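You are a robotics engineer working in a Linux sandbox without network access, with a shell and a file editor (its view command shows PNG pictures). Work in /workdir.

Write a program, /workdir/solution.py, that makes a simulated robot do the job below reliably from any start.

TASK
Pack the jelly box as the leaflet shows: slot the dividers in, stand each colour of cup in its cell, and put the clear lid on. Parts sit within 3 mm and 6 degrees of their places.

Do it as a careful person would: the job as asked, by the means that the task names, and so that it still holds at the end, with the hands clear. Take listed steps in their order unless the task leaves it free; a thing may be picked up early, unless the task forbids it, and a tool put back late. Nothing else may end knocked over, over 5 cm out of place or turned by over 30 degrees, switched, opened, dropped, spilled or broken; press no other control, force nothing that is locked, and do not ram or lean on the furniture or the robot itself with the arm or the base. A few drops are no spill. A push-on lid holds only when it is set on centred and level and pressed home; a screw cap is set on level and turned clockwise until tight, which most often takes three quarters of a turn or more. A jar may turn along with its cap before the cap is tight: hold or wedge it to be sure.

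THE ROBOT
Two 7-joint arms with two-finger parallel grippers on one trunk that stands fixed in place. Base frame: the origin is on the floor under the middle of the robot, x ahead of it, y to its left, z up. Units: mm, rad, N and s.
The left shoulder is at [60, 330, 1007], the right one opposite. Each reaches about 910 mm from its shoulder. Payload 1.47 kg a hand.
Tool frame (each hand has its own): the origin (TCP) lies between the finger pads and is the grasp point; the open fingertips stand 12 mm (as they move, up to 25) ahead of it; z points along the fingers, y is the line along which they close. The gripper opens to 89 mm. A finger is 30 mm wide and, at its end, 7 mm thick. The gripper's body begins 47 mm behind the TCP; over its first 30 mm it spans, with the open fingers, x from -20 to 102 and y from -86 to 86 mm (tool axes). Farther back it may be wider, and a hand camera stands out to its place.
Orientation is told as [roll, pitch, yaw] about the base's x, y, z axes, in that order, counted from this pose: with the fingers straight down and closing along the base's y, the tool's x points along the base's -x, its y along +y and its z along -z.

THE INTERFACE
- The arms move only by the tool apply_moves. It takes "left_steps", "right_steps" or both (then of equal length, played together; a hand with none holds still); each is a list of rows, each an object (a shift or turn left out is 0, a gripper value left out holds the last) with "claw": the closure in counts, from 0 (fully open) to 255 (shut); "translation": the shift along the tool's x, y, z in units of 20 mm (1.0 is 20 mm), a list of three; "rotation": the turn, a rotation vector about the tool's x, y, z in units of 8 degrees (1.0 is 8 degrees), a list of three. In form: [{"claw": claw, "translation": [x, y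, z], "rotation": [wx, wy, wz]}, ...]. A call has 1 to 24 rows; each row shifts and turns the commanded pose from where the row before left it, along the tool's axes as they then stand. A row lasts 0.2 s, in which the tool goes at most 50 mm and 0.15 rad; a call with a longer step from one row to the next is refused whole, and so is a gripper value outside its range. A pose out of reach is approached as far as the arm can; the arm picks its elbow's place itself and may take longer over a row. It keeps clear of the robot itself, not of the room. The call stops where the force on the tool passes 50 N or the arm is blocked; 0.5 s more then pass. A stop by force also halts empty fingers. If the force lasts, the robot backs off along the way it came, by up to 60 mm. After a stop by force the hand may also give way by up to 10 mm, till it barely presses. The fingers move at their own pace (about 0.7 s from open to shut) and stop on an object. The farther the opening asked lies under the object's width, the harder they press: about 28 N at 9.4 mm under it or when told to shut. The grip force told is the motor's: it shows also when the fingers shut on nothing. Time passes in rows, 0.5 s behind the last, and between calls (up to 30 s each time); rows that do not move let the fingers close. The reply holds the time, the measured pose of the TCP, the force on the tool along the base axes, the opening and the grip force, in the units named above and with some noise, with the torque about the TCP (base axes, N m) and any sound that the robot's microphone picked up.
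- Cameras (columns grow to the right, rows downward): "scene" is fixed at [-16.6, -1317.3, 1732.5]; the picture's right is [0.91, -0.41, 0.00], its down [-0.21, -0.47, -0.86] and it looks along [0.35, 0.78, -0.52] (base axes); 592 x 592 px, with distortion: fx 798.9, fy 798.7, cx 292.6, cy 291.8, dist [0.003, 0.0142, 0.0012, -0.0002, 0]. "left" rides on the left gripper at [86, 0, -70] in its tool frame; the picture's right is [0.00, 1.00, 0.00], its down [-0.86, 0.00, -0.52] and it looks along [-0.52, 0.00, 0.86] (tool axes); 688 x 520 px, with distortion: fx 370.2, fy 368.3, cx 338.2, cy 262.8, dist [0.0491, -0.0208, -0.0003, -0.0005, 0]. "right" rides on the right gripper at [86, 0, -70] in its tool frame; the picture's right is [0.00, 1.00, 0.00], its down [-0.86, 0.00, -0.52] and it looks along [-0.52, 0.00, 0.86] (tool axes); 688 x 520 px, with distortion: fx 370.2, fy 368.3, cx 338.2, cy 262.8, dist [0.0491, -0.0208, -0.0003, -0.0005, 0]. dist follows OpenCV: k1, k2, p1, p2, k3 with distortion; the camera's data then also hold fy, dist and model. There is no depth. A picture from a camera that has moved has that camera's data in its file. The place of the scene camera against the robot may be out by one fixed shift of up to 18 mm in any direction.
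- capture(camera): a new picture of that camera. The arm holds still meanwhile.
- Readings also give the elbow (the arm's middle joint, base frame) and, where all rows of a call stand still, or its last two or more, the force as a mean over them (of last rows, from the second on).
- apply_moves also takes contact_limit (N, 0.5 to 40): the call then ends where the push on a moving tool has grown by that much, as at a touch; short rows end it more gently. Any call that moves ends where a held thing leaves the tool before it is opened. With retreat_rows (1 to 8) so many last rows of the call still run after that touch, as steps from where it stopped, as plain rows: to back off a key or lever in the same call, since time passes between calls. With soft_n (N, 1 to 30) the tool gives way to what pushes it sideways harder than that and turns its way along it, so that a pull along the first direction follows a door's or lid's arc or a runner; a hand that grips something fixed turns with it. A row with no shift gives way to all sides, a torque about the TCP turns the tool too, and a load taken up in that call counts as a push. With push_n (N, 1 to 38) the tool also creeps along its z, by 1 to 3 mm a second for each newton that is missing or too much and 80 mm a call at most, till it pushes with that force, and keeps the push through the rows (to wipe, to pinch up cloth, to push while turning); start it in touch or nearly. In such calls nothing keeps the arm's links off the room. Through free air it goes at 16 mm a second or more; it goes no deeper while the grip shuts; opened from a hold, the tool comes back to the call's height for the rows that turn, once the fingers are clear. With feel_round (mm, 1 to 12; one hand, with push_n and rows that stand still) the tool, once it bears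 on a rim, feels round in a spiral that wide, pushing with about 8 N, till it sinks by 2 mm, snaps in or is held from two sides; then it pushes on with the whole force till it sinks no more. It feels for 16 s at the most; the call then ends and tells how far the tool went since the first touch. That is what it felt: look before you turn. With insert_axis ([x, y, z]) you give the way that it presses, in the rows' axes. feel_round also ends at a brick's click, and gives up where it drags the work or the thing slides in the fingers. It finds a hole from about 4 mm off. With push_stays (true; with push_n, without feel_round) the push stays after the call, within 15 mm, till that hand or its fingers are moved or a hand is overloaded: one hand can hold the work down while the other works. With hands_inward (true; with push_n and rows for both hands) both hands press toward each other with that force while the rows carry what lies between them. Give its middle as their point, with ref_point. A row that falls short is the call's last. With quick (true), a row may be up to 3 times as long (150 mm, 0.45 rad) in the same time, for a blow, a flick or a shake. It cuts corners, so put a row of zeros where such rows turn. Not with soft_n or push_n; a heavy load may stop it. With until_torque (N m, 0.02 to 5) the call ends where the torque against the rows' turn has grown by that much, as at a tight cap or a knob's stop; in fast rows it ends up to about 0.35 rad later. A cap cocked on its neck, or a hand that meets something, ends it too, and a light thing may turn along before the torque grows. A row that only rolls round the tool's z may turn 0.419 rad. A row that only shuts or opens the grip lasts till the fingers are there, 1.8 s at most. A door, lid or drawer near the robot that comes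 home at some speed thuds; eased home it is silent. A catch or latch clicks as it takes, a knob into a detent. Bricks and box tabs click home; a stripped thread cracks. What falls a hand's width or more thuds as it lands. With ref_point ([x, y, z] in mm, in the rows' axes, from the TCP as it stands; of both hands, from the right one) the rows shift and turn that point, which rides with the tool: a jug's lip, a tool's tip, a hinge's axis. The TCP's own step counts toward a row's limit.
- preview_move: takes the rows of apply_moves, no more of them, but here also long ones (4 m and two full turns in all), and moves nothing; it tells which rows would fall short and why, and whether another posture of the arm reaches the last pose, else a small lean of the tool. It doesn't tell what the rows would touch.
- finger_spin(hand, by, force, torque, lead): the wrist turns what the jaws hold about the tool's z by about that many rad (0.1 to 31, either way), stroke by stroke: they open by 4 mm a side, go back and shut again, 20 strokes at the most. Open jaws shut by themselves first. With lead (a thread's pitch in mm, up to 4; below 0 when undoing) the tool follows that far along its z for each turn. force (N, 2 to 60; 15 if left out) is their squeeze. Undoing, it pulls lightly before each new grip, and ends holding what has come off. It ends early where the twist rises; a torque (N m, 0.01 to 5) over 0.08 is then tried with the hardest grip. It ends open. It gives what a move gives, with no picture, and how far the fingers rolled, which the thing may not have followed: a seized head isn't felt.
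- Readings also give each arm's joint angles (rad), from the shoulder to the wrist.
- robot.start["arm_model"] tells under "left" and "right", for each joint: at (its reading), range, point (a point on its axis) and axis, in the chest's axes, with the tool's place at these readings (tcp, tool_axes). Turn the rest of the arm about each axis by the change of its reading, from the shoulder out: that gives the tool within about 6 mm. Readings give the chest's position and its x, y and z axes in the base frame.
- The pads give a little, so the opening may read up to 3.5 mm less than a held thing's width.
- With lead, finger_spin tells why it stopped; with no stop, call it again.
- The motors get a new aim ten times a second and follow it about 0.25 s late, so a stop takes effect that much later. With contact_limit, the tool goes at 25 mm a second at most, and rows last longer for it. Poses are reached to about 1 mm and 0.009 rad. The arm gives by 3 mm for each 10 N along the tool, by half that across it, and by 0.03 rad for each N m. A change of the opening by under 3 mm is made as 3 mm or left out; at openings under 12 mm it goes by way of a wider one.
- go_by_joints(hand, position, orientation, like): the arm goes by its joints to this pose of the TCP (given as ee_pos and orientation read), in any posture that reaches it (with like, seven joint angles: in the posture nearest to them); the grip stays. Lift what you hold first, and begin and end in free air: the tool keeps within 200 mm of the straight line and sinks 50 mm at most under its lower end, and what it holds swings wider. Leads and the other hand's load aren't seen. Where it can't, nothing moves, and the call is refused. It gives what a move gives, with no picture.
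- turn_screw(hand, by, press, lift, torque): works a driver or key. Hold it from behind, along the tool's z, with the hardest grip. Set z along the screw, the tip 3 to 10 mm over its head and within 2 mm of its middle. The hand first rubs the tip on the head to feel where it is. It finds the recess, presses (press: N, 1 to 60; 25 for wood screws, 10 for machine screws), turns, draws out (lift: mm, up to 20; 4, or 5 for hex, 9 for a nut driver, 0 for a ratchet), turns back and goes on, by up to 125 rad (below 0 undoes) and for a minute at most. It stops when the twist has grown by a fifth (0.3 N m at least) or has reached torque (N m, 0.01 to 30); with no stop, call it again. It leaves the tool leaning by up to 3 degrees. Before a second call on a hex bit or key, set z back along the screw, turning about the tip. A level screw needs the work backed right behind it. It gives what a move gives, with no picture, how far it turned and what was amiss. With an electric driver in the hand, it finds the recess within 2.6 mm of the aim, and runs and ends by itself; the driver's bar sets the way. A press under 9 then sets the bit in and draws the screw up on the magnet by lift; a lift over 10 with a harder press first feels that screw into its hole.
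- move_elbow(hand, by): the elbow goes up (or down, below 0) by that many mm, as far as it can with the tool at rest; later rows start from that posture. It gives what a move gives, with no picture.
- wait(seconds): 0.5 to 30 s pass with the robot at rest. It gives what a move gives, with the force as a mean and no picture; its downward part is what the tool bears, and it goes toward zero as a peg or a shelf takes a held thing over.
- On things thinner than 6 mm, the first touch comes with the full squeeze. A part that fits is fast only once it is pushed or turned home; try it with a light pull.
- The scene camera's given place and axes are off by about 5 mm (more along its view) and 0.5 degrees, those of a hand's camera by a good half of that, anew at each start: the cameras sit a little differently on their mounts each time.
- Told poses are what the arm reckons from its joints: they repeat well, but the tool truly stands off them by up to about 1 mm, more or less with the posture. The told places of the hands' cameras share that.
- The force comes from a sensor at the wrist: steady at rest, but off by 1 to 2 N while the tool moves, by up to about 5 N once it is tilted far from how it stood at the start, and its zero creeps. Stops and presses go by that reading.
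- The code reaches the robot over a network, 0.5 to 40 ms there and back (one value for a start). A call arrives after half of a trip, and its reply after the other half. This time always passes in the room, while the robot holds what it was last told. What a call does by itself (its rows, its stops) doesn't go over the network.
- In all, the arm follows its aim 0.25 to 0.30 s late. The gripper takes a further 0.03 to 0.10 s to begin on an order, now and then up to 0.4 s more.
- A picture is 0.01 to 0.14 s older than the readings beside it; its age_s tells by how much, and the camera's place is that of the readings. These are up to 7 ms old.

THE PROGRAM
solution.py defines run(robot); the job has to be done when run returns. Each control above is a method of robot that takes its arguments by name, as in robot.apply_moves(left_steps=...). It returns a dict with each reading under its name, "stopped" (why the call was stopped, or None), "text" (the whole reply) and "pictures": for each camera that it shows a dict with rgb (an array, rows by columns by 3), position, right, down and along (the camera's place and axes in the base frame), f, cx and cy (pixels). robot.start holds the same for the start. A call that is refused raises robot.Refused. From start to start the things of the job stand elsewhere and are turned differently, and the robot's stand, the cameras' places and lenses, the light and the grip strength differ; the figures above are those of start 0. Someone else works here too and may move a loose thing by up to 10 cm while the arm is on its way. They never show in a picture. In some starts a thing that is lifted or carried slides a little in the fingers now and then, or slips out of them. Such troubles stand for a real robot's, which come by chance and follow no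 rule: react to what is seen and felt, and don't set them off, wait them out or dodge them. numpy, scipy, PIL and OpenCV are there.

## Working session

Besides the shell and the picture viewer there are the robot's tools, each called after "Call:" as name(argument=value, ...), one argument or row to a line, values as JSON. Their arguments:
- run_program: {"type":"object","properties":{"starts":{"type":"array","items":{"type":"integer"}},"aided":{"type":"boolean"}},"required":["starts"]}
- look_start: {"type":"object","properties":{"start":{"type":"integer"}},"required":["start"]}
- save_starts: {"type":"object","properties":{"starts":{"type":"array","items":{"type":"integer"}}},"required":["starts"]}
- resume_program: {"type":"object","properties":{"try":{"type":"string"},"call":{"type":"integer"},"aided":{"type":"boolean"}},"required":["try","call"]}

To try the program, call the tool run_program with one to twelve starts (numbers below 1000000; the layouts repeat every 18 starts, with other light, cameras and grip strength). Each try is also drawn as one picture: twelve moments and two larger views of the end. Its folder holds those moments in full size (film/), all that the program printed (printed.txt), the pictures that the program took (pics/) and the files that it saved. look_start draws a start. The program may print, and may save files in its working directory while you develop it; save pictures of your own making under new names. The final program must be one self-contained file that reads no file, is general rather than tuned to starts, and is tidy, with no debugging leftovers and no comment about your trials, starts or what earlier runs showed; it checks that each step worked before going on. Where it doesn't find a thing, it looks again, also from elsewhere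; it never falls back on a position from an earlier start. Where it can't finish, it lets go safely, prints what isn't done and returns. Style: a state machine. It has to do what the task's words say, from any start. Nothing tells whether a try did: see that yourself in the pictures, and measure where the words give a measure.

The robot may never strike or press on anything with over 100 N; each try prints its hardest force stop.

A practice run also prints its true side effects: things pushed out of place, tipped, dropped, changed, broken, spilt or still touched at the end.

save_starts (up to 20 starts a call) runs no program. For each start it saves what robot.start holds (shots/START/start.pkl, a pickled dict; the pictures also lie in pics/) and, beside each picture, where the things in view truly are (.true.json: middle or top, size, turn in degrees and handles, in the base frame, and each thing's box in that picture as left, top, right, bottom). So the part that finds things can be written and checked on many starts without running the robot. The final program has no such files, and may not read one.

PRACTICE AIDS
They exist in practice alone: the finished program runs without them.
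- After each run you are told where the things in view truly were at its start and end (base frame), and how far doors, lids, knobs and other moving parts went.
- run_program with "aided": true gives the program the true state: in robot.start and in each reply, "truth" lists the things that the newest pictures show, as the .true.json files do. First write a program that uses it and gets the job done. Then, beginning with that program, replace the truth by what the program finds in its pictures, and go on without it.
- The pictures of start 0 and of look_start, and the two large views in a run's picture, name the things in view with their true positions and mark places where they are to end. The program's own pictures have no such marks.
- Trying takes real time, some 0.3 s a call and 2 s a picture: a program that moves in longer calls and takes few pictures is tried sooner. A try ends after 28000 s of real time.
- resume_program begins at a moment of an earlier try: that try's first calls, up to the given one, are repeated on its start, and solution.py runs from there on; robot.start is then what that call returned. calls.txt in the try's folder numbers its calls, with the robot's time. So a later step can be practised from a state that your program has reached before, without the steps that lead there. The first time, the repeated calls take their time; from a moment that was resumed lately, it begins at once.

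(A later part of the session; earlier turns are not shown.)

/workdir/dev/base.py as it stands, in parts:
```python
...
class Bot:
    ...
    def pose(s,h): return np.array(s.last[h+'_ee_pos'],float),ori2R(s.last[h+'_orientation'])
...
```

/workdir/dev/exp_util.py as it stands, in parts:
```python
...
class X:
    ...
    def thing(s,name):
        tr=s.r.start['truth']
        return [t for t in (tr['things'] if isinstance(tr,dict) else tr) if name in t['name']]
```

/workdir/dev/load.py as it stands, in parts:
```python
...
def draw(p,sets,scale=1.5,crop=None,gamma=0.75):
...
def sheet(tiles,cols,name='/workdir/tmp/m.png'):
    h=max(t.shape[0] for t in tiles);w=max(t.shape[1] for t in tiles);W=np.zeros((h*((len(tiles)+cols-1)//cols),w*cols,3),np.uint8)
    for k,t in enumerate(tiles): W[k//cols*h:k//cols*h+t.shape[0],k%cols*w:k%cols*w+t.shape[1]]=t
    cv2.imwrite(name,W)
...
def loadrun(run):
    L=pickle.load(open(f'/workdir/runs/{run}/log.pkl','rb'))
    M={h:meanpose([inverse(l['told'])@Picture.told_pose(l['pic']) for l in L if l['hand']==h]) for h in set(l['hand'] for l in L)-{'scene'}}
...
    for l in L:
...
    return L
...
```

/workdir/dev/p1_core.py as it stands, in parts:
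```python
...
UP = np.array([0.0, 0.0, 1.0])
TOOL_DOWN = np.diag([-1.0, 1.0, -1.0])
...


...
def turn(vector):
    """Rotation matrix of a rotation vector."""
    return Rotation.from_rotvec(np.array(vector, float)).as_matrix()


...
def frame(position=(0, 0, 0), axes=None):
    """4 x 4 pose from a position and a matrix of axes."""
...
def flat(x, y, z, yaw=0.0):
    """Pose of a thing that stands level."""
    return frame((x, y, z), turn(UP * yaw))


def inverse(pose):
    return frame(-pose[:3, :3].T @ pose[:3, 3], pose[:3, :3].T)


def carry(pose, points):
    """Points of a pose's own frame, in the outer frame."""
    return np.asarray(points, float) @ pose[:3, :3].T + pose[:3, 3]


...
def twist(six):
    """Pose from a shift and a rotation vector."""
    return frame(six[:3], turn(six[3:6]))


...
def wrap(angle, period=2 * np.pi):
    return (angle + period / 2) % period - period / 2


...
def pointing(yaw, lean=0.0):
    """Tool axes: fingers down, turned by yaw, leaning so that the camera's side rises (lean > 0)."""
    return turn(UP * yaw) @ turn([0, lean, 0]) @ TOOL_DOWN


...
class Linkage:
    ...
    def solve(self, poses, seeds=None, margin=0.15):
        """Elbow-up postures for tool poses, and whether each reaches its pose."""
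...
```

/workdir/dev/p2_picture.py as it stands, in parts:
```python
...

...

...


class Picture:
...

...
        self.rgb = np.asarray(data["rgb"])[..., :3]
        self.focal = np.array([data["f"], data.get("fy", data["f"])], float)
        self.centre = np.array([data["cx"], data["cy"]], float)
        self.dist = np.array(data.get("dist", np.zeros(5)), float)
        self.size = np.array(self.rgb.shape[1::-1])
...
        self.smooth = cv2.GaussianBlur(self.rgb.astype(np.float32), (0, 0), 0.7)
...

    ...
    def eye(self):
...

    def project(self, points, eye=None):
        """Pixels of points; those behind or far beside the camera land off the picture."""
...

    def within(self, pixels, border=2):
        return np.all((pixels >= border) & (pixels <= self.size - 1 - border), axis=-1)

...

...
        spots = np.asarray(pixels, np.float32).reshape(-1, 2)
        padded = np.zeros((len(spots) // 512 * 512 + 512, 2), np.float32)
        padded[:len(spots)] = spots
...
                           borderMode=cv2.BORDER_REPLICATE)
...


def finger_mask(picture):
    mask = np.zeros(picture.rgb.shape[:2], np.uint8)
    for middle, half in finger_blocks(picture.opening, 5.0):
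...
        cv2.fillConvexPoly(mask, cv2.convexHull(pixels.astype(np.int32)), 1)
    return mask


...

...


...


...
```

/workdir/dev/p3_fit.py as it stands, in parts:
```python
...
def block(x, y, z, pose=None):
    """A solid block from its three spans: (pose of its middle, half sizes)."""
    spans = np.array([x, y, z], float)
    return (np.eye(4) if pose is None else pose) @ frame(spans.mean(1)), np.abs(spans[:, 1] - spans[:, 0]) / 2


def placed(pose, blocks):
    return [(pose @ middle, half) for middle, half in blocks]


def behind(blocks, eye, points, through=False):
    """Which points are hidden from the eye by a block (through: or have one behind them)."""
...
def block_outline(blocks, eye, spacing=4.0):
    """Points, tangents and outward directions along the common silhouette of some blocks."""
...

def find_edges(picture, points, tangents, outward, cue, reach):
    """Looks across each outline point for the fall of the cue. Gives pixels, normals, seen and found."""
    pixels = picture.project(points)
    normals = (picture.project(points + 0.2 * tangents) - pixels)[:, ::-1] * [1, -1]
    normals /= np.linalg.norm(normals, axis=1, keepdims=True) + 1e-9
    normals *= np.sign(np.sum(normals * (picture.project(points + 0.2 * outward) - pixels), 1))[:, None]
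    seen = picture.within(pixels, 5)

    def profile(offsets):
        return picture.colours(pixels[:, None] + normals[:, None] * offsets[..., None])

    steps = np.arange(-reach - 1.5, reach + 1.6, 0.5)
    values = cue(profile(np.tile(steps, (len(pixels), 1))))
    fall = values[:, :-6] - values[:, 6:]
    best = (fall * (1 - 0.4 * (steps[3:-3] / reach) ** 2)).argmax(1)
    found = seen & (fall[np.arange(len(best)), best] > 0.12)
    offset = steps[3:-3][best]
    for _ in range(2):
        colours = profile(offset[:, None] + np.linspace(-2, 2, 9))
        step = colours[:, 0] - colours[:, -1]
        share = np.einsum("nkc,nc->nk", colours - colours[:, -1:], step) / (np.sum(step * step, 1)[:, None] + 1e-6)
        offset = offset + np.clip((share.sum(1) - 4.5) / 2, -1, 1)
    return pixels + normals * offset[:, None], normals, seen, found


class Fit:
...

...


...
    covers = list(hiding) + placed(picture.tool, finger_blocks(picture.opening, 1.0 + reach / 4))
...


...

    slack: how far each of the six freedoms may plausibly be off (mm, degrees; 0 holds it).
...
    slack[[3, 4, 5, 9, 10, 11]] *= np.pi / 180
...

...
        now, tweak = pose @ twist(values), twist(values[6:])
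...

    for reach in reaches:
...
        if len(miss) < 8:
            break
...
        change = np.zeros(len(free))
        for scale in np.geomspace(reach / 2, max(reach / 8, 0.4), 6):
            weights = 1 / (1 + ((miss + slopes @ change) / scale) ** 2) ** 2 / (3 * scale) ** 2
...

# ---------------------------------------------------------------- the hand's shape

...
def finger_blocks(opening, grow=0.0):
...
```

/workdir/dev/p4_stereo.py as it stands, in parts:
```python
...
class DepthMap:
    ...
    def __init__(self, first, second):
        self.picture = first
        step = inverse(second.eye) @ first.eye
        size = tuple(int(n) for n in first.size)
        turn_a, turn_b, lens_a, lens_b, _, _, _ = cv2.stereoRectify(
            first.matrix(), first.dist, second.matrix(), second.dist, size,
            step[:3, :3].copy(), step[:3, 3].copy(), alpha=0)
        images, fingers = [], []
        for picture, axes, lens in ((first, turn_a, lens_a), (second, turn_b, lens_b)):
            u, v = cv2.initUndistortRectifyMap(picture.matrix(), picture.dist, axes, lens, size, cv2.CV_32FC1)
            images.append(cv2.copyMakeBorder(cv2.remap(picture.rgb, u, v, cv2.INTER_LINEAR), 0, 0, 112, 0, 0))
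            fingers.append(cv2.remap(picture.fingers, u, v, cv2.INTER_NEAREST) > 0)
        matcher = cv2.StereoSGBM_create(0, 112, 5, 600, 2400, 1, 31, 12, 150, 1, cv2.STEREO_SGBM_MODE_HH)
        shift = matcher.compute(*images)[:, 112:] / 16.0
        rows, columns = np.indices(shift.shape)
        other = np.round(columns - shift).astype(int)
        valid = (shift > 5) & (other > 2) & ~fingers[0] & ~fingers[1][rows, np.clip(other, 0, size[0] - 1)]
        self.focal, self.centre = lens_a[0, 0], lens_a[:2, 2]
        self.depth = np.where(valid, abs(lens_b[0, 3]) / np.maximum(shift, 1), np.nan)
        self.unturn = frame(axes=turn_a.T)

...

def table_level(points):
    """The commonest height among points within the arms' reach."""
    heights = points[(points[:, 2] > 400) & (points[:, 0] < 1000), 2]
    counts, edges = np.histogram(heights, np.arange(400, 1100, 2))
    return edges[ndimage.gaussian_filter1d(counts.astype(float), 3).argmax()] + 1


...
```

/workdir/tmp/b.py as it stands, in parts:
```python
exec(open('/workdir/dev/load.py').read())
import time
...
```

View /workdir/tmp/m.png

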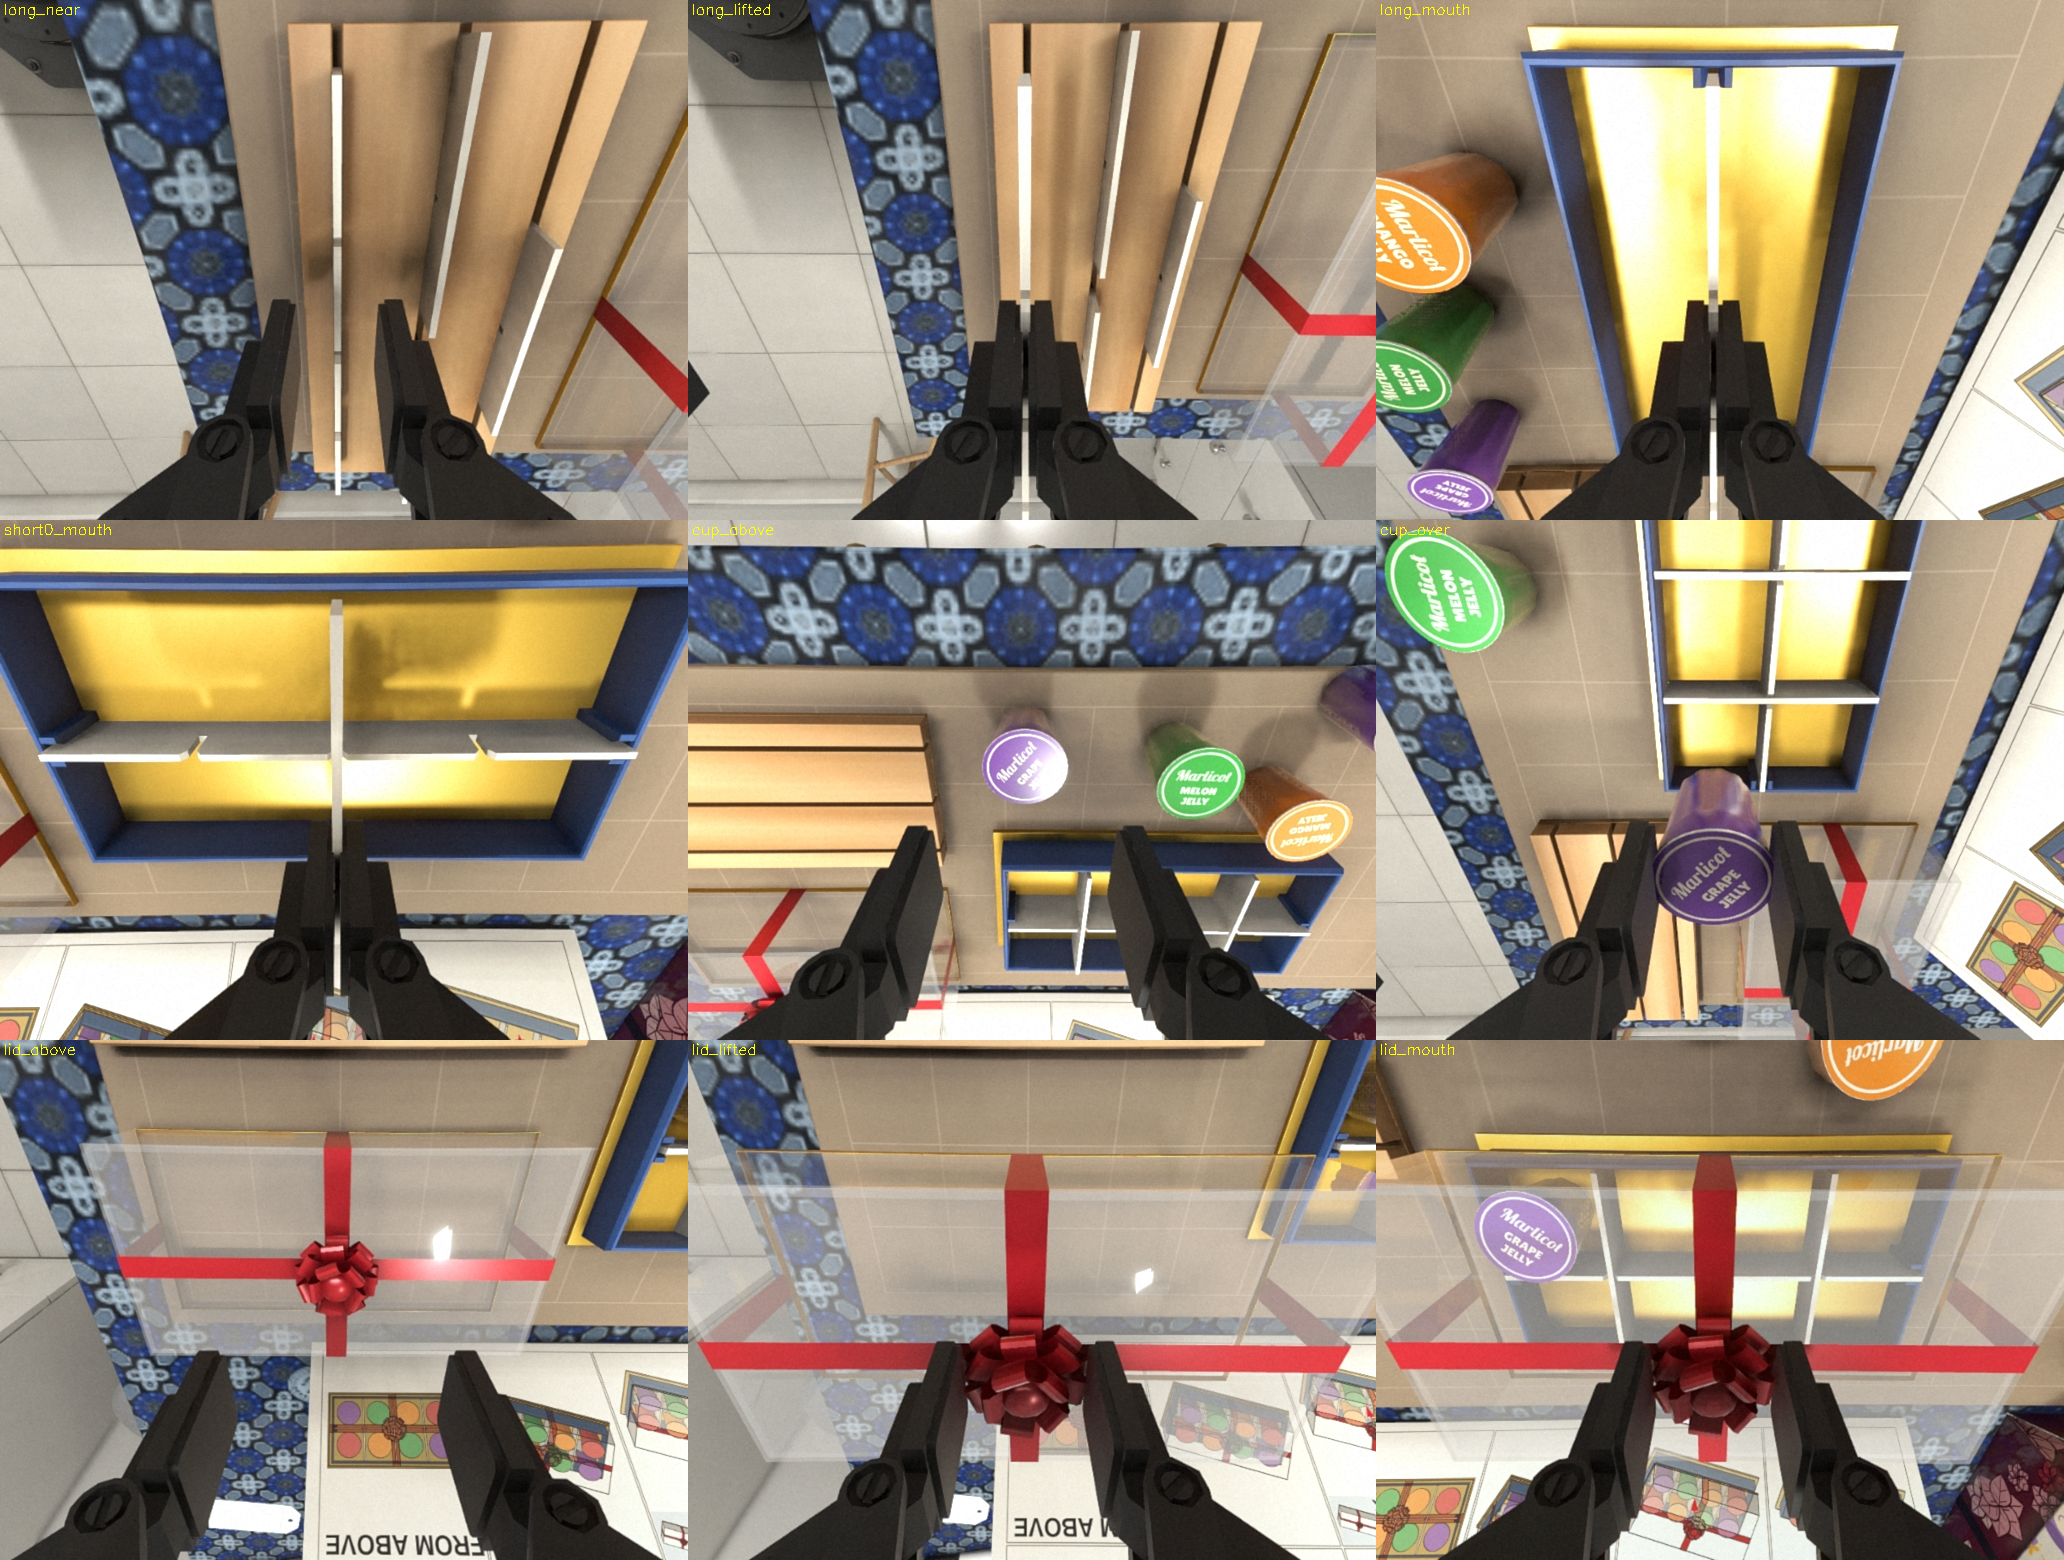

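```bash
cd /workdir && python3 - <<'E'
import re
s=open('dev/p2_picture.py').read()
s=s.replace('''class Picture:
    """One picture of a hand's camera. `tool` is the hand's pose, `mount` the camera's pose on the hand."""

    def __init__(self, data, tool, mount, opening):''','''class Camera:
    """What is known of a hand's camera: its pose on the hand and the gains that undo its colour cast."""

    def __init__(self, mount):
        self.mount, self.gains = mount, np.ones(3, np.float32)


class Picture:
    """One picture of a hand's camera, with the hand's pose and opening at that moment."""

    def __init__(self, data, camera, tool, opening):''')
s=s.replace("self.tool, self.mount, self.opening = tool, mount, opening","self.camera, self.tool, self.opening = camera, tool, opening")
s=s.replace("self.smooth = cv2.GaussianBlur(self.rgb.astype(np.float32), (0, 0), 0.7)","self.smooth = cv2.GaussianBlur(self.rgb.astype(np.float32), (0, 0), 0.7)\n        self.fingers = finger_mask(self)")
s=s.replace("return self.tool @ self.mount","return self.tool @ self.camera.mount")
a=s.index('    def rays(self'); b=s.index('    def within(')
s=s[:a]+s[b:]
a=s.index('    def colours(')
s=s[:a]+'''    def shows(self, pixels):
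        """Which pixels lie in the picture and beside the fingers."""
        columns, rows = np.clip(pixels, 0, self.size - 1).astype(int).T
        return self.within(pixels) & (self.fingers[rows, columns] == 0)

    def colours(self, pixels):
        """Balanced colours at pixels (an array of any shape that ends in 2)."""
        spots = np.asarray(pixels, np.float32).reshape(-1, 2)
        padded = np.zeros((len(spots) // 512 * 512 + 512, 2), np.float32)
        padded[:len(spots)] = spots
        values = cv2.remap(self.smooth, padded.reshape(-1, 512, 2), None, cv2.INTER_LINEAR,
                           borderMode=cv2.BORDER_REPLICATE)
        return values.reshape(-1, 3)[:len(spots)].reshape(pixels.shape[:-1] + (3,)) * self.camera.gains


def finger_mask(picture):
    mask = np.zeros(picture.rgb.shape[:2], np.uint8)
    for middle, half in finger_blocks(picture.opening, 5.0):
        pixels = picture.project(carry(picture.tool @ middle, CORNERS * half))
        cv2.fillConvexPoly(mask, cv2.convexHull(pixels.astype(np.int32)), 1)
    return mask


# ---------------------------------------------------------------- colours

BOARD_TINT = np.array([1.17, 1.0, 0.79])
# hue and its spread in degrees, and the saturations between which the likeness rises from 0 to 1
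HUES = {"red": (-3, 12, 0.2, 0.45), "orange": (27, 9, 0.45, 0.65), "green": (122, 35, 0.1, 0.3),
        "purple": (277, 22, 0.1, 0.3), "blue": (222, 20, 0.15, 0.4), "yellow": (46, 7, 0.4, 0.55),
        "brown": (33, 14, 0.12, 0.22)}


def ramp(values, zero, one):
    return np.clip((values - zero) / (one - zero), 0, 1)


def likeness(colours, name):
    """How much colours are like a named one, from 0 to 1."""
    red, green, blue = np.moveaxis(colours, -1, 0)
    across, along = (green - blue) * 0.866, red - (green + blue) / 2
    saturation = np.hypot(across, along) / (colours.max(-1) + 10)
    hue, spread, pale, full = HUES[name]
    off = np.abs(wrap(np.degrees(np.arctan2(across, along)) - hue, 360))
    return ramp(off, 1.7 * spread, spread) * ramp(saturation, pale, full)


def blueness(colours):
    """It stays the same in light and shade."""
    return np.clip(np.log((colours[..., 2] + 12) / (colours[..., 0] + 12)), -0.4, 0.5)


def whiteness(colours):
    return np.log(colours.min(-1) + 12)
'''
open('dev/p2_picture.py','w').write(s)

s=open('dev/p4_stereo.py').read()
a=s.index('def finger_mask'); b=s.index('def table_level')
s=s[:a]+s[b:]
s=s.replace("finger_mask(picture), u, v","picture.fingers, u, v")
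open('dev/p4_stereo.py','w').write(s)

s=open('dev/p1_core.py').read()
s=s.replace("TOOL_DOWN = np.diag([-1.0, 1.0, -1.0])\n","TOOL_DOWN = np.diag([-1.0, 1.0, -1.0])\nCORNERS = np.array(np.meshgrid([-1, 1], [-1, 1], [-1, 1])).reshape(3, -1).T\n")
open('dev/p1_core.py','w').write(s)

s=open('dev/p3_fit.py').read()
a=s.index('def ratio('); b=s.index('def find_edges')
s=s[:a]+s[b:]
a=s.index('def fit_outline'); b=s.index("# ---------------------------------------------------------------- the hand's shape")
s=s[:a]+'''def match_edges(picture, thing, pose, reach, hiding):
    """Outline points of a thing with the edges found for them, and how many were looked for."""
    eye, axes = picture.eye[:3, 3], pose[:3, :3].T
    covers = list(hiding) + placed(picture.tool, finger_blocks(picture.opening, 1.0 + reach / 4))
    matches, count = [(np.zeros((0, 3)), np.zeros((0, 2)), np.zeros((0, 2)))], 0
    for cue, (points, tangents, outward) in thing.outlines(carry(inverse(pose), eye)):
        clear = ~behind(covers, eye, carry(pose, points))
        if clear.any():
            pixels, normals, seen, found = find_edges(
                picture, carry(pose, points[clear]), tangents[clear] @ axes, outward[clear] @ axes, cue, reach)
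            matches.append((points[clear][found], pixels[found], normals[found]))
            count += int(seen.sum())
    return [np.vstack(part) for part in zip(*matches)], count


def fit_outline(pictures, thing, pose, slack, reaches, hiding=(), mount_slack=np.zeros(6)):
    """Moves a pose till the thing's outline lies on the pictures' edges.

    slack: how far each of the six freedoms may plausibly be off (mm, degrees; 0 holds it).
    reaches: how far to look for the edges in each round (pixels).
    mount_slack: the slack of the camera's mount, which is corrected along with the pose.
    A last freedom takes up how much wider or narrower than they are things look."""
    slack = np.r_[slack, mount_slack, 0.5].astype(float)
    slack[[3, 4, 5, 9, 10, 11]] *= np.pi / 180
    free, state = np.flatnonzero(slack), np.zeros(13)
    mounts = [picture.camera.mount for picture in pictures]

    def misses(values):
        now, tweak = pose @ twist(values), twist(values[6:])
        return [np.sum((picture.project(carry(now, points), picture.tool @ mount @ tweak) - pixels) * normals, 1)
                + values[12] for picture, mount, (points, pixels, normals) in zip(pictures, mounts, matches)]

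    for reach in reaches:
        matches, counts = zip(*[match_edges(picture, thing, pose @ twist(state), reach, hiding) for picture in pictures])
        miss = np.concatenate(misses(state))
        if len(miss) < 8:
            break
        slopes = np.stack([np.concatenate(misses(state + 1e-3 * slack * (np.arange(13) == k))) - miss for k in free], 1) * 1e3
        change = np.zeros(len(free))
        for scale in np.geomspace(reach / 2, max(reach / 8, 0.4), 6):
            weights = 1 / (1 + ((miss + slopes @ change) / scale) ** 2) ** 2 / (3 * scale) ** 2
            normal = slopes.T @ (slopes * weights[:, None]) + np.eye(len(free))
            change = -np.linalg.solve(normal, slopes.T @ (weights * miss) + state[free] / slack[free])
        state[free] += change * slack[free]
        for picture, mount in zip(pictures, mounts):
            picture.camera.mount = mount @ twist(state[6:])
    result = Fit(pose @ twist(state), counts, [np.sum(np.abs(miss) < 1.3) for miss in misses(state)])
    result.state = state; result.matches = matches; result.miss = misses(state)  # DEV
    return result


'''+s[b:]
a=s.index('class Fit:'); b=s.index('def match_edges')
s=s[:a]+'''class Fit:
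    """A fitted pose; for each picture, how many outline points are in view and how many lie on an edge."""

    def __init__(self, pose, seen, hits):
        self.pose, self.seen, self.hits = pose, np.array(seen), np.array(hits)
        self.share = self.hits.sum() / max(self.seen.sum(), 20)


'''+s[b:]
open('dev/p3_fit.py','w').write(s)

s=open('dev/load.py').read()
s=s.replace("""    for l in L:
        if l['hand']!='scene': l['P']=Picture(l['pic'],l['told'],M[l['hand']],l['opening'])""","""    C={h:Camera(M[h]) for h in M}
    for l in L:
        if l['hand']!='scene': l['P']=Picture(l['pic'],C[l['hand']],l['told'],l['opening'])""")
open('dev/load.py','w').write(s)
E
cat > dev/p5_things.py <<'E'


# ---------------------------------------------------------------- the things of the job

FLOOR = 4.0
PITCH = 50.5
LEAFLET_ROWS = (("purple", "green", "orange", "red"), ("red", "orange", "green", "purple"))


def block_distance(blocks, points):
    nearest = np.full(points.shape[:-1], np.inf)
    for middle, half in blocks:
        outside = np.abs(carry(inverse(middle), points)) - half
        nearest = np.minimum(nearest, np.linalg.norm(np.maximum(outside, 0), axis=-1) + np.minimum(outside.max(-1), 0))
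    return nearest


def post_distance(points, radius, low, high):
    """Distance from a round post on the z axis."""
    outside = np.stack([np.hypot(points[..., 0], points[..., 1]) - radius,
                        np.maximum(low - points[..., 2], points[..., 2] - high)], -1)
    return np.linalg.norm(np.maximum(outside, 0), axis=-1) + np.minimum(outside.max(-1), 0)


def block_skin(blocks, spacing):
    """Points on the faces of blocks."""
    points = []
    for middle, half in blocks:
        steps = [np.linspace(-1, 1, int(np.ceil(2 * size / spacing)) + 1) for size in half]
        grid = np.stack(np.meshgrid(*steps), -1).reshape(-1, 3)
        points.append(carry(middle, grid[np.abs(grid).max(1) == 1] * half))
    return np.vstack(points)


def straight(start, end, outward, count):
    """Outline points along a line."""
    start, end = np.array(start, float), np.array(end, float)
    way = (end - start) / np.linalg.norm(end - start)
    return np.linspace(start, end, count), np.tile(way, (count, 1)), np.tile(np.array(outward, float), (count, 1))


def joined(parts):
    return [np.vstack(part) for part in zip(*parts)]


class Thing:
    """A thing on the table. Its pose is that of the middle of its foot, with x along its length."""

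    name, blocks, spins = "", (), (0.0, np.pi)

    def __init__(self, pose):
        self.pose = pose

    def distance(self, points):
        return block_distance(placed(self.pose, self.blocks), points)

    def covers(self):
        """The blocks by which it hides other things."""
        return placed(self.pose, self.blocks)

    def skin(self):
        return block_skin(self.blocks, 12.0)

    def middle(self):
        return carry(self.pose, UP * self.height / 2)

    def tilt(self):
        return np.arccos(np.clip(self.pose[2, 2], -1, 1))


class Board(Thing):
    name = "board"

    def __init__(self, pose, length, width, height):
        super().__init__(pose)
        self.half, self.height = np.array([length, width]) / 2, height
        self.blocks = [block((-length / 2, length / 2), (-width / 2, width / 2), (0, height))]

    def inset(self, points):
        """How far inside the board's edge points lie."""
        return (self.half - np.abs(carry(inverse(self.pose), points)[..., :2])).min(-1)


class Box(Thing):
    name, height = "box", 30.0
    walls = ([block((-104.6, 104.6), (side * 49.9, side * 53.5), (5.4, 30)) for side in (-1, 1)]
             + [block((side * 101.2, side * 104.6), (-53.5, 53.5), (5.4, 30)) for side in (-1, 1)])
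    blocks = walls + [block((-111, 111), (-60, 60), (0, FLOOR))] + [
        block((side * 94, side * 102), (-6, 6), (0, 30)) for side in (-1, 1)]

    def outlines(self, eye):
        points, tangents, outward = block_outline(self.walls, eye)
        off_ribs = np.abs(points[:, 1]) > 12
        return [(blueness, (points[off_ribs], tangents[off_ribs], outward[off_ribs]))]

    def places(self):
        """What goes where, in the leaflet's order: (name, pose in the box)."""
        places = [("long divider", flat(0, 0, FLOOR))]
        places += [("short divider", flat(k * PITCH, 0, FLOOR, np.pi / 2)) for k in (0, -1, 1)]
        for side, row in zip((1, -1), LEAFLET_ROWS):
            places += [(colour + " cup", flat((k - 1.5) * PITCH, side * PITCH / 2, FLOOR)) for k, colour in enumerate(row)]
        return places + [("lid", flat(0, 0, FLOOR))]


class Divider(Thing):
    height = 30.0
    LENGTHS = {"long divider": 201.0, "short divider": 99.0}

    def __init__(self, pose, name):
        super().__init__(pose)
        self.name, self.end = name, self.LENGTHS[name] / 2
        self.blocks = [block((-self.end, self.end), (-1.5, 1.5), (0, 30))]

    def outlines(self, eye):
        """The bright top edge, with those ends that show against what lies behind."""
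        end, parts = self.end, []
        for side in (-1, 1):
            parts.append(straight((3 - end, side * 1.5, 30), (end - 3, side * 1.5, 30), (0, side, 0), int(end / 2)))
            if side * eye[0] < end:
                parts.append(straight((side * end, -0.6, 30), (side * end, 0.6, 30), (side, 0, 0), 6))
        return [(whiteness, joined(parts))]


class Cup(Thing):
    height, foot, rim = 46.0, 13.7, 18.5
    taper = (rim - foot) / height
    blocks = [block((-16, 16), (-16, 16), (0, 46))]
    spins = np.radians(np.arange(0, 360, 15))
    ROUND = np.array([[np.cos(a), np.sin(a), 0] for a in np.radians(np.arange(0, 360, 7.5))])

    def __init__(self, pose, colour):
        super().__init__(pose)
        self.colour, self.name = colour, colour + " cup"

    def distance(self, points):
        local = carry(inverse(self.pose), points)
        return post_distance(local, self.foot + self.taper * np.clip(local[..., 2], 0, self.height), 0, self.height)

    def skin(self):
        return np.vstack([self.ROUND[::4] * (self.foot + self.taper * z) + UP * z for z in (0, 23, 46)])

    def cue(self, colours):
        return likeness(colours, self.colour)

    def outlines(self, eye):
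        """The silhouette, and from near by the white ring on the label."""
        along = np.cross(UP, self.ROUND)
        side_seen = self.ROUND[:, :2] @ eye[:2] > self.foot + self.taper * eye[2]
        parts = []
        for radius, z, face_seen, out in ((self.foot, 0, eye[2] < 0, -UP), (self.rim, self.height, eye[2] > self.height, UP)):
            edge = side_seen != face_seen
            parts.append((self.ROUND[edge] * radius + UP * z, along[edge], self.ROUND[edge] + out))
        grazing = (self.foot + self.taper * eye[2]) / np.hypot(eye[0], eye[1])
        if abs(grazing) < 0.9:
            for sign in (-1, 1):
                angle = np.arctan2(eye[1], eye[0]) + sign * np.arccos(grazing)
                out = np.array([np.cos(angle), np.sin(angle), 0])
                parts.append(straight(out * (self.foot + 0.4) + UP * 4, out * (self.rim - 0.4) + UP * 42, out, 10))
        points, tangents, outward = joined(parts)
        aside = np.cross(points - eye, tangents)
        aside *= (np.sign(np.sum(aside * outward, 1)) / np.linalg.norm(aside, axis=1))[:, None]
        outlines = [(self.cue, (points, tangents, aside))]
        distance = np.linalg.norm(eye - UP * self.height)
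        if distance < 260 and eye[2] - self.height > 0.5 * distance:
            outlines.append((whiteness, (self.ROUND * RING + UP * self.height, along, self.ROUND)))
        return outlines

    @classmethod
    def lying(cls, x, y, level, heading):
        """The pose of a cup on its side, with its middle over (x, y) and its top toward the heading."""
        axes = turn(UP * heading) @ turn([0, np.pi / 2 - np.arctan(cls.taper), 0])
        return frame((x, y, level + (cls.foot + cls.rim) / 2), axes) @ frame(-UP * cls.height / 2)
RING = 17.3


class Lid(Thing):
    name, height, bow = "lid", 60.0, 20.0
    blocks = [block((-108, 108), (-57, 57), (0, 60))]
    ribbons = ([block((-108, 108), (-6, 6), (59.8, 60.2)), block((-6, 6), (-57, 57), (59.8, 60.2))]
               + [block((side * 107.8, side * 108.2), (-6, 6), (3, 60)) for side in (-1, 1)]
               + [block((-6, 6), (side * 56.8, side * 57.2), (3, 60)) for side in (-1, 1)])
    knot = [block((-bow, bow), (-bow, bow), (60, 78))]

    def distance(self, points):
        return np.minimum(super().distance(points), post_distance(carry(inverse(self.pose), points), self.bow, 60, 78))

    def covers(self):
        return placed(self.pose, self.ribbons + self.knot)

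    def cue(self, colours):
        return np.log((colours[..., 0] + 12) / (colours[..., 1] + 12))

    def outlines(self, eye):
        points, tangents, outward = block_outline(self.ribbons, eye)
        free = ~behind(self.knot, eye, points + 3 * outward, True)
        return [(self.cue, (points[free], tangents[free], outward[free]))]
E
cat > tmp/a.py <<'E'
exec(open('/workdir/dev/load.py').read())
L={l['name']:l for l in loadrun('005_start0')}
c=pickle.load(open('tmp/cal_told_right.pkl','rb')); print(type(c), c.keys() if isinstance(c,dict) else len(c))
M,B=(c['M'],c['B']) if isinstance(c,dict) else c[:2]
cam=L['grid']['P'].camera; cam.mount=M; print(B[:3,3])
p=L['cup_above']['P']; b=p.colours(np.array([[200.,180],[450,170],[600,170]])).mean(0); cam.gains=(BOARD_TINT/b*b[1]).astype(np.float32); print(cam.gains)
T=[]
def test(names,thing,slack,reaches,crop=None,scale=2):
    P=[L[n]['P'] for n in names]
    f=fit_outline(P,thing,thing.pose,slack,reaches)
    print(names,thing.name,f.seen,f.hits,f.state[[0,1,2,12]],np.degrees(f.state[3:6]),f.pose[:3,3])
    for p,m,e in zip(P,f.matches,f.miss):
        uv=p.project(carry(f.pose,m[0])); c=np.clip(uv.mean(0),[170,130],[688-170,520-130]).astype(int)
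        T.append(draw(p,[(m[1][abs(e)<1.3],(0,255,0)),(m[1][abs(e)>=1.3],(0,0,255))],*((1.5,(c[0]-170,c[1]-130,c[0]+170,c[1]+130)) if 'cup' in thing.name else (.75,))))
    return f
z=B[2,3]
f=test(['cup_above'],Cup(flat(495,-72,z),'purple'),[5,5,0,0,0,0],(12,8,4,3))
f=test(['cup_above'],Cup(flat(505,11,z),'green'),[5,5,0,0,0,0],(12,8,4,3))
p=L['cup_above']['P']
for R in np.arange(15.5,19.1,.25):
    print(R,p.colours(p.project(carry(f.pose,Cup.ROUND*R+UP*46))).mean(0).round(),end=' ')
print()
f=test(['cup_above'],Cup(flat(533,72,z),'orange'),[5,5,0,0,0,0],(12,8,4,3))
G=frame((0,0,46-11+24),pointing(0))
f=test(['cup_over'],Cup(L['cup_over']['told']@inverse(G),'purple'),[4,1,4,0,4,0],(12,8,4,3))
f=test(['lid_above'],Lid(flat(680,-239,z,-np.pi/2)),[5,5,0,0,0,3],(12,8,4,3))
G=frame((0,0,63+24),pointing(np.pi/2))
f=test(['lid_mouth'],Lid(L['lid_mouth']['told']@inverse(G)),[4,4,3,3,3,3],(12,8,4,3))
f=test(['lid_mouth'],Box(B),[3,3,0,0,0,2],(8,4,3))
f=test(['lid_over'],Box(B),[3,3,0,0,0,2],(8,4,3))
f=test(['cup_above'],Divider(B@flat(0,0,4),'long divider'),[3,0,3,0,2,0],(8,4,3))
f=test(['long_above','long_near'],Divider(flat(501,-238,z+5,-np.pi/2),'long divider'),[3,3,0,0,0,2],(8,4,3))
sheet(T,4)
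E
python3 tmp/a.py
```

```text
<class 'tuple'> 3
[628.487  16.508 766.766]
[1.018 1.    0.954]
['cup_above'] purple cup [116] [20] [-1.055  0.144  0.     0.014] [0. 0. 0.] [493.945 -71.856 766.766]
['cup_above'] green cup [116] [26] [-0.29  -1.326  0.     0.035] [0. 0. 0.] [504.71    9.674 766.766]
15.5 [130. 215. 123.] 15.75 [129. 215. 121.] 16.0 [130. 215. 122.] 16.25 [131. 214. 123.] 16.5 [133. 213. 124.] 16.75 [133. 211. 123.] 17.0 [131. 206. 121.] 17.25 [128. 201. 118.] 17.5 [125. 194. 114.] 17.75 [121. 188. 110.] 18.0 [118. 183. 106.] 18.25 [117. 179. 104.] 18.5 [117. 176. 102.] 18.75 [118. 174. 102.] 19.0 [119. 172. 102.] 
['cup_above'] orange cup [116] [26] [ 1.035 -0.489  0.    -0.011] [0. 0. 0.] [534.035  71.511 766.766]
['cup_over'] purple cup [92] [61] [ 0.81  -0.404  0.753  0.002] [ 0.    -1.443  0.   ] [602.105 -60.007 844.352]
['lid_above'] lid [225] [141] [ 0.323 -1.788  0.    -0.501] [ 0.     0.    -0.806] [ 678.212 -239.323  766.766]
['lid_mouth'] lid [208] [143] [ 0.095 -0.843 -5.959 -0.416] [-0.341  0.298 -0.817] [627.644  16.597 803.339]
['lid_mouth'] box [298] [100] [-0.252  1.061  0.    -0.255] [ 0.     0.    -0.239] [629.551  16.746 766.767]
['lid_over'] box [312] [234] [-0.081  1.176  0.    -0.523] [ 0.     0.    -0.204] [629.664  16.573 766.766]
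['cup_above'] long divider [66] [58] [0.505 0.    4.226 0.256] [0.    0.374 0.   ] [628.481  15.98  774.991]
['long_above', 'long_near'] long divider [106 106] [100 100] [ 0.021 -0.262  0.    -0.294] [ 0.     0.    -0.752] [ 500.738 -238.021  771.766]
```

View /workdir/tmp/m.png

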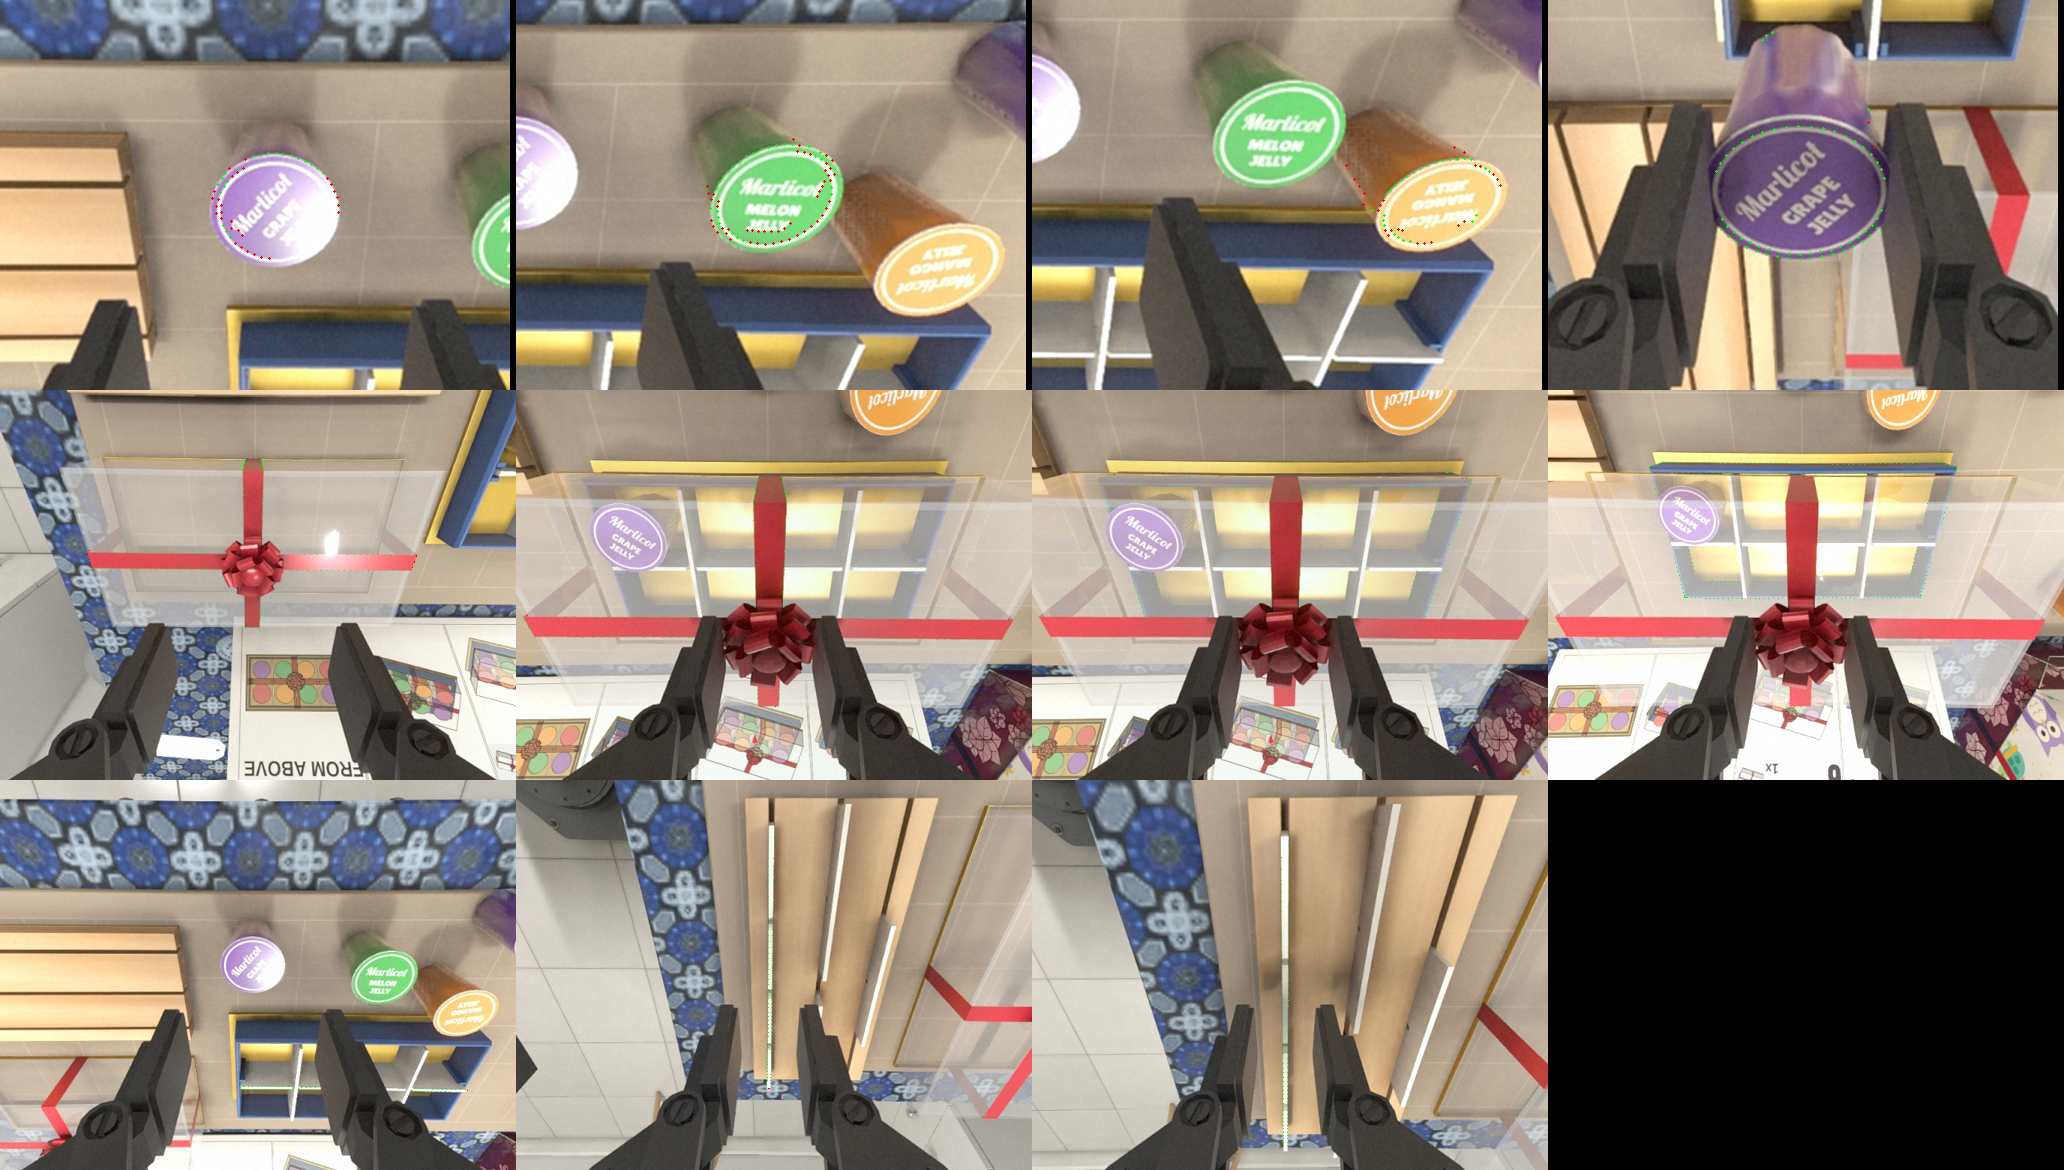

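```bash
cd /workdir && cat > tmp/b.py <<'E'
exec(open('/workdir/dev/load.py').read())
L={l['name']:l for l in loadrun('005_start0')}
M,B,_=pickle.load(open('tmp/cal_told_right.pkl','rb'))
cam=L['grid']['P'].camera; cam.mount=M
p=L['cup_above']['P']
c=Cup(flat(505,11,769),'green')
o=c.outlines(carry(inverse(c.pose),p.eye[:3,3]))
cue,(P,T,N)=o[0]
px,n,seen,found=find_edges(p,carry(c.pose,P),T,N,cue,12)
print(found.sum(),len(found))
a=draw(p,[(carry(c.pose,P),(255,0,0)),(px[found],(0,0,255))],3,(420,170,640,330))
ims=[a]
for k in ('green','orange','purple'):
    l=likeness(p.smooth*cam.gains,k); ims.append(cv2.cvtColor(cv2.resize((l*255).astype(np.uint8)[130:400,270:688],None,fx=1.6,fy=1.6),cv2.COLOR_GRAY2BGR))
sheet(ims,2)
E
python3 tmp/b.py
```

```text
62 68
```

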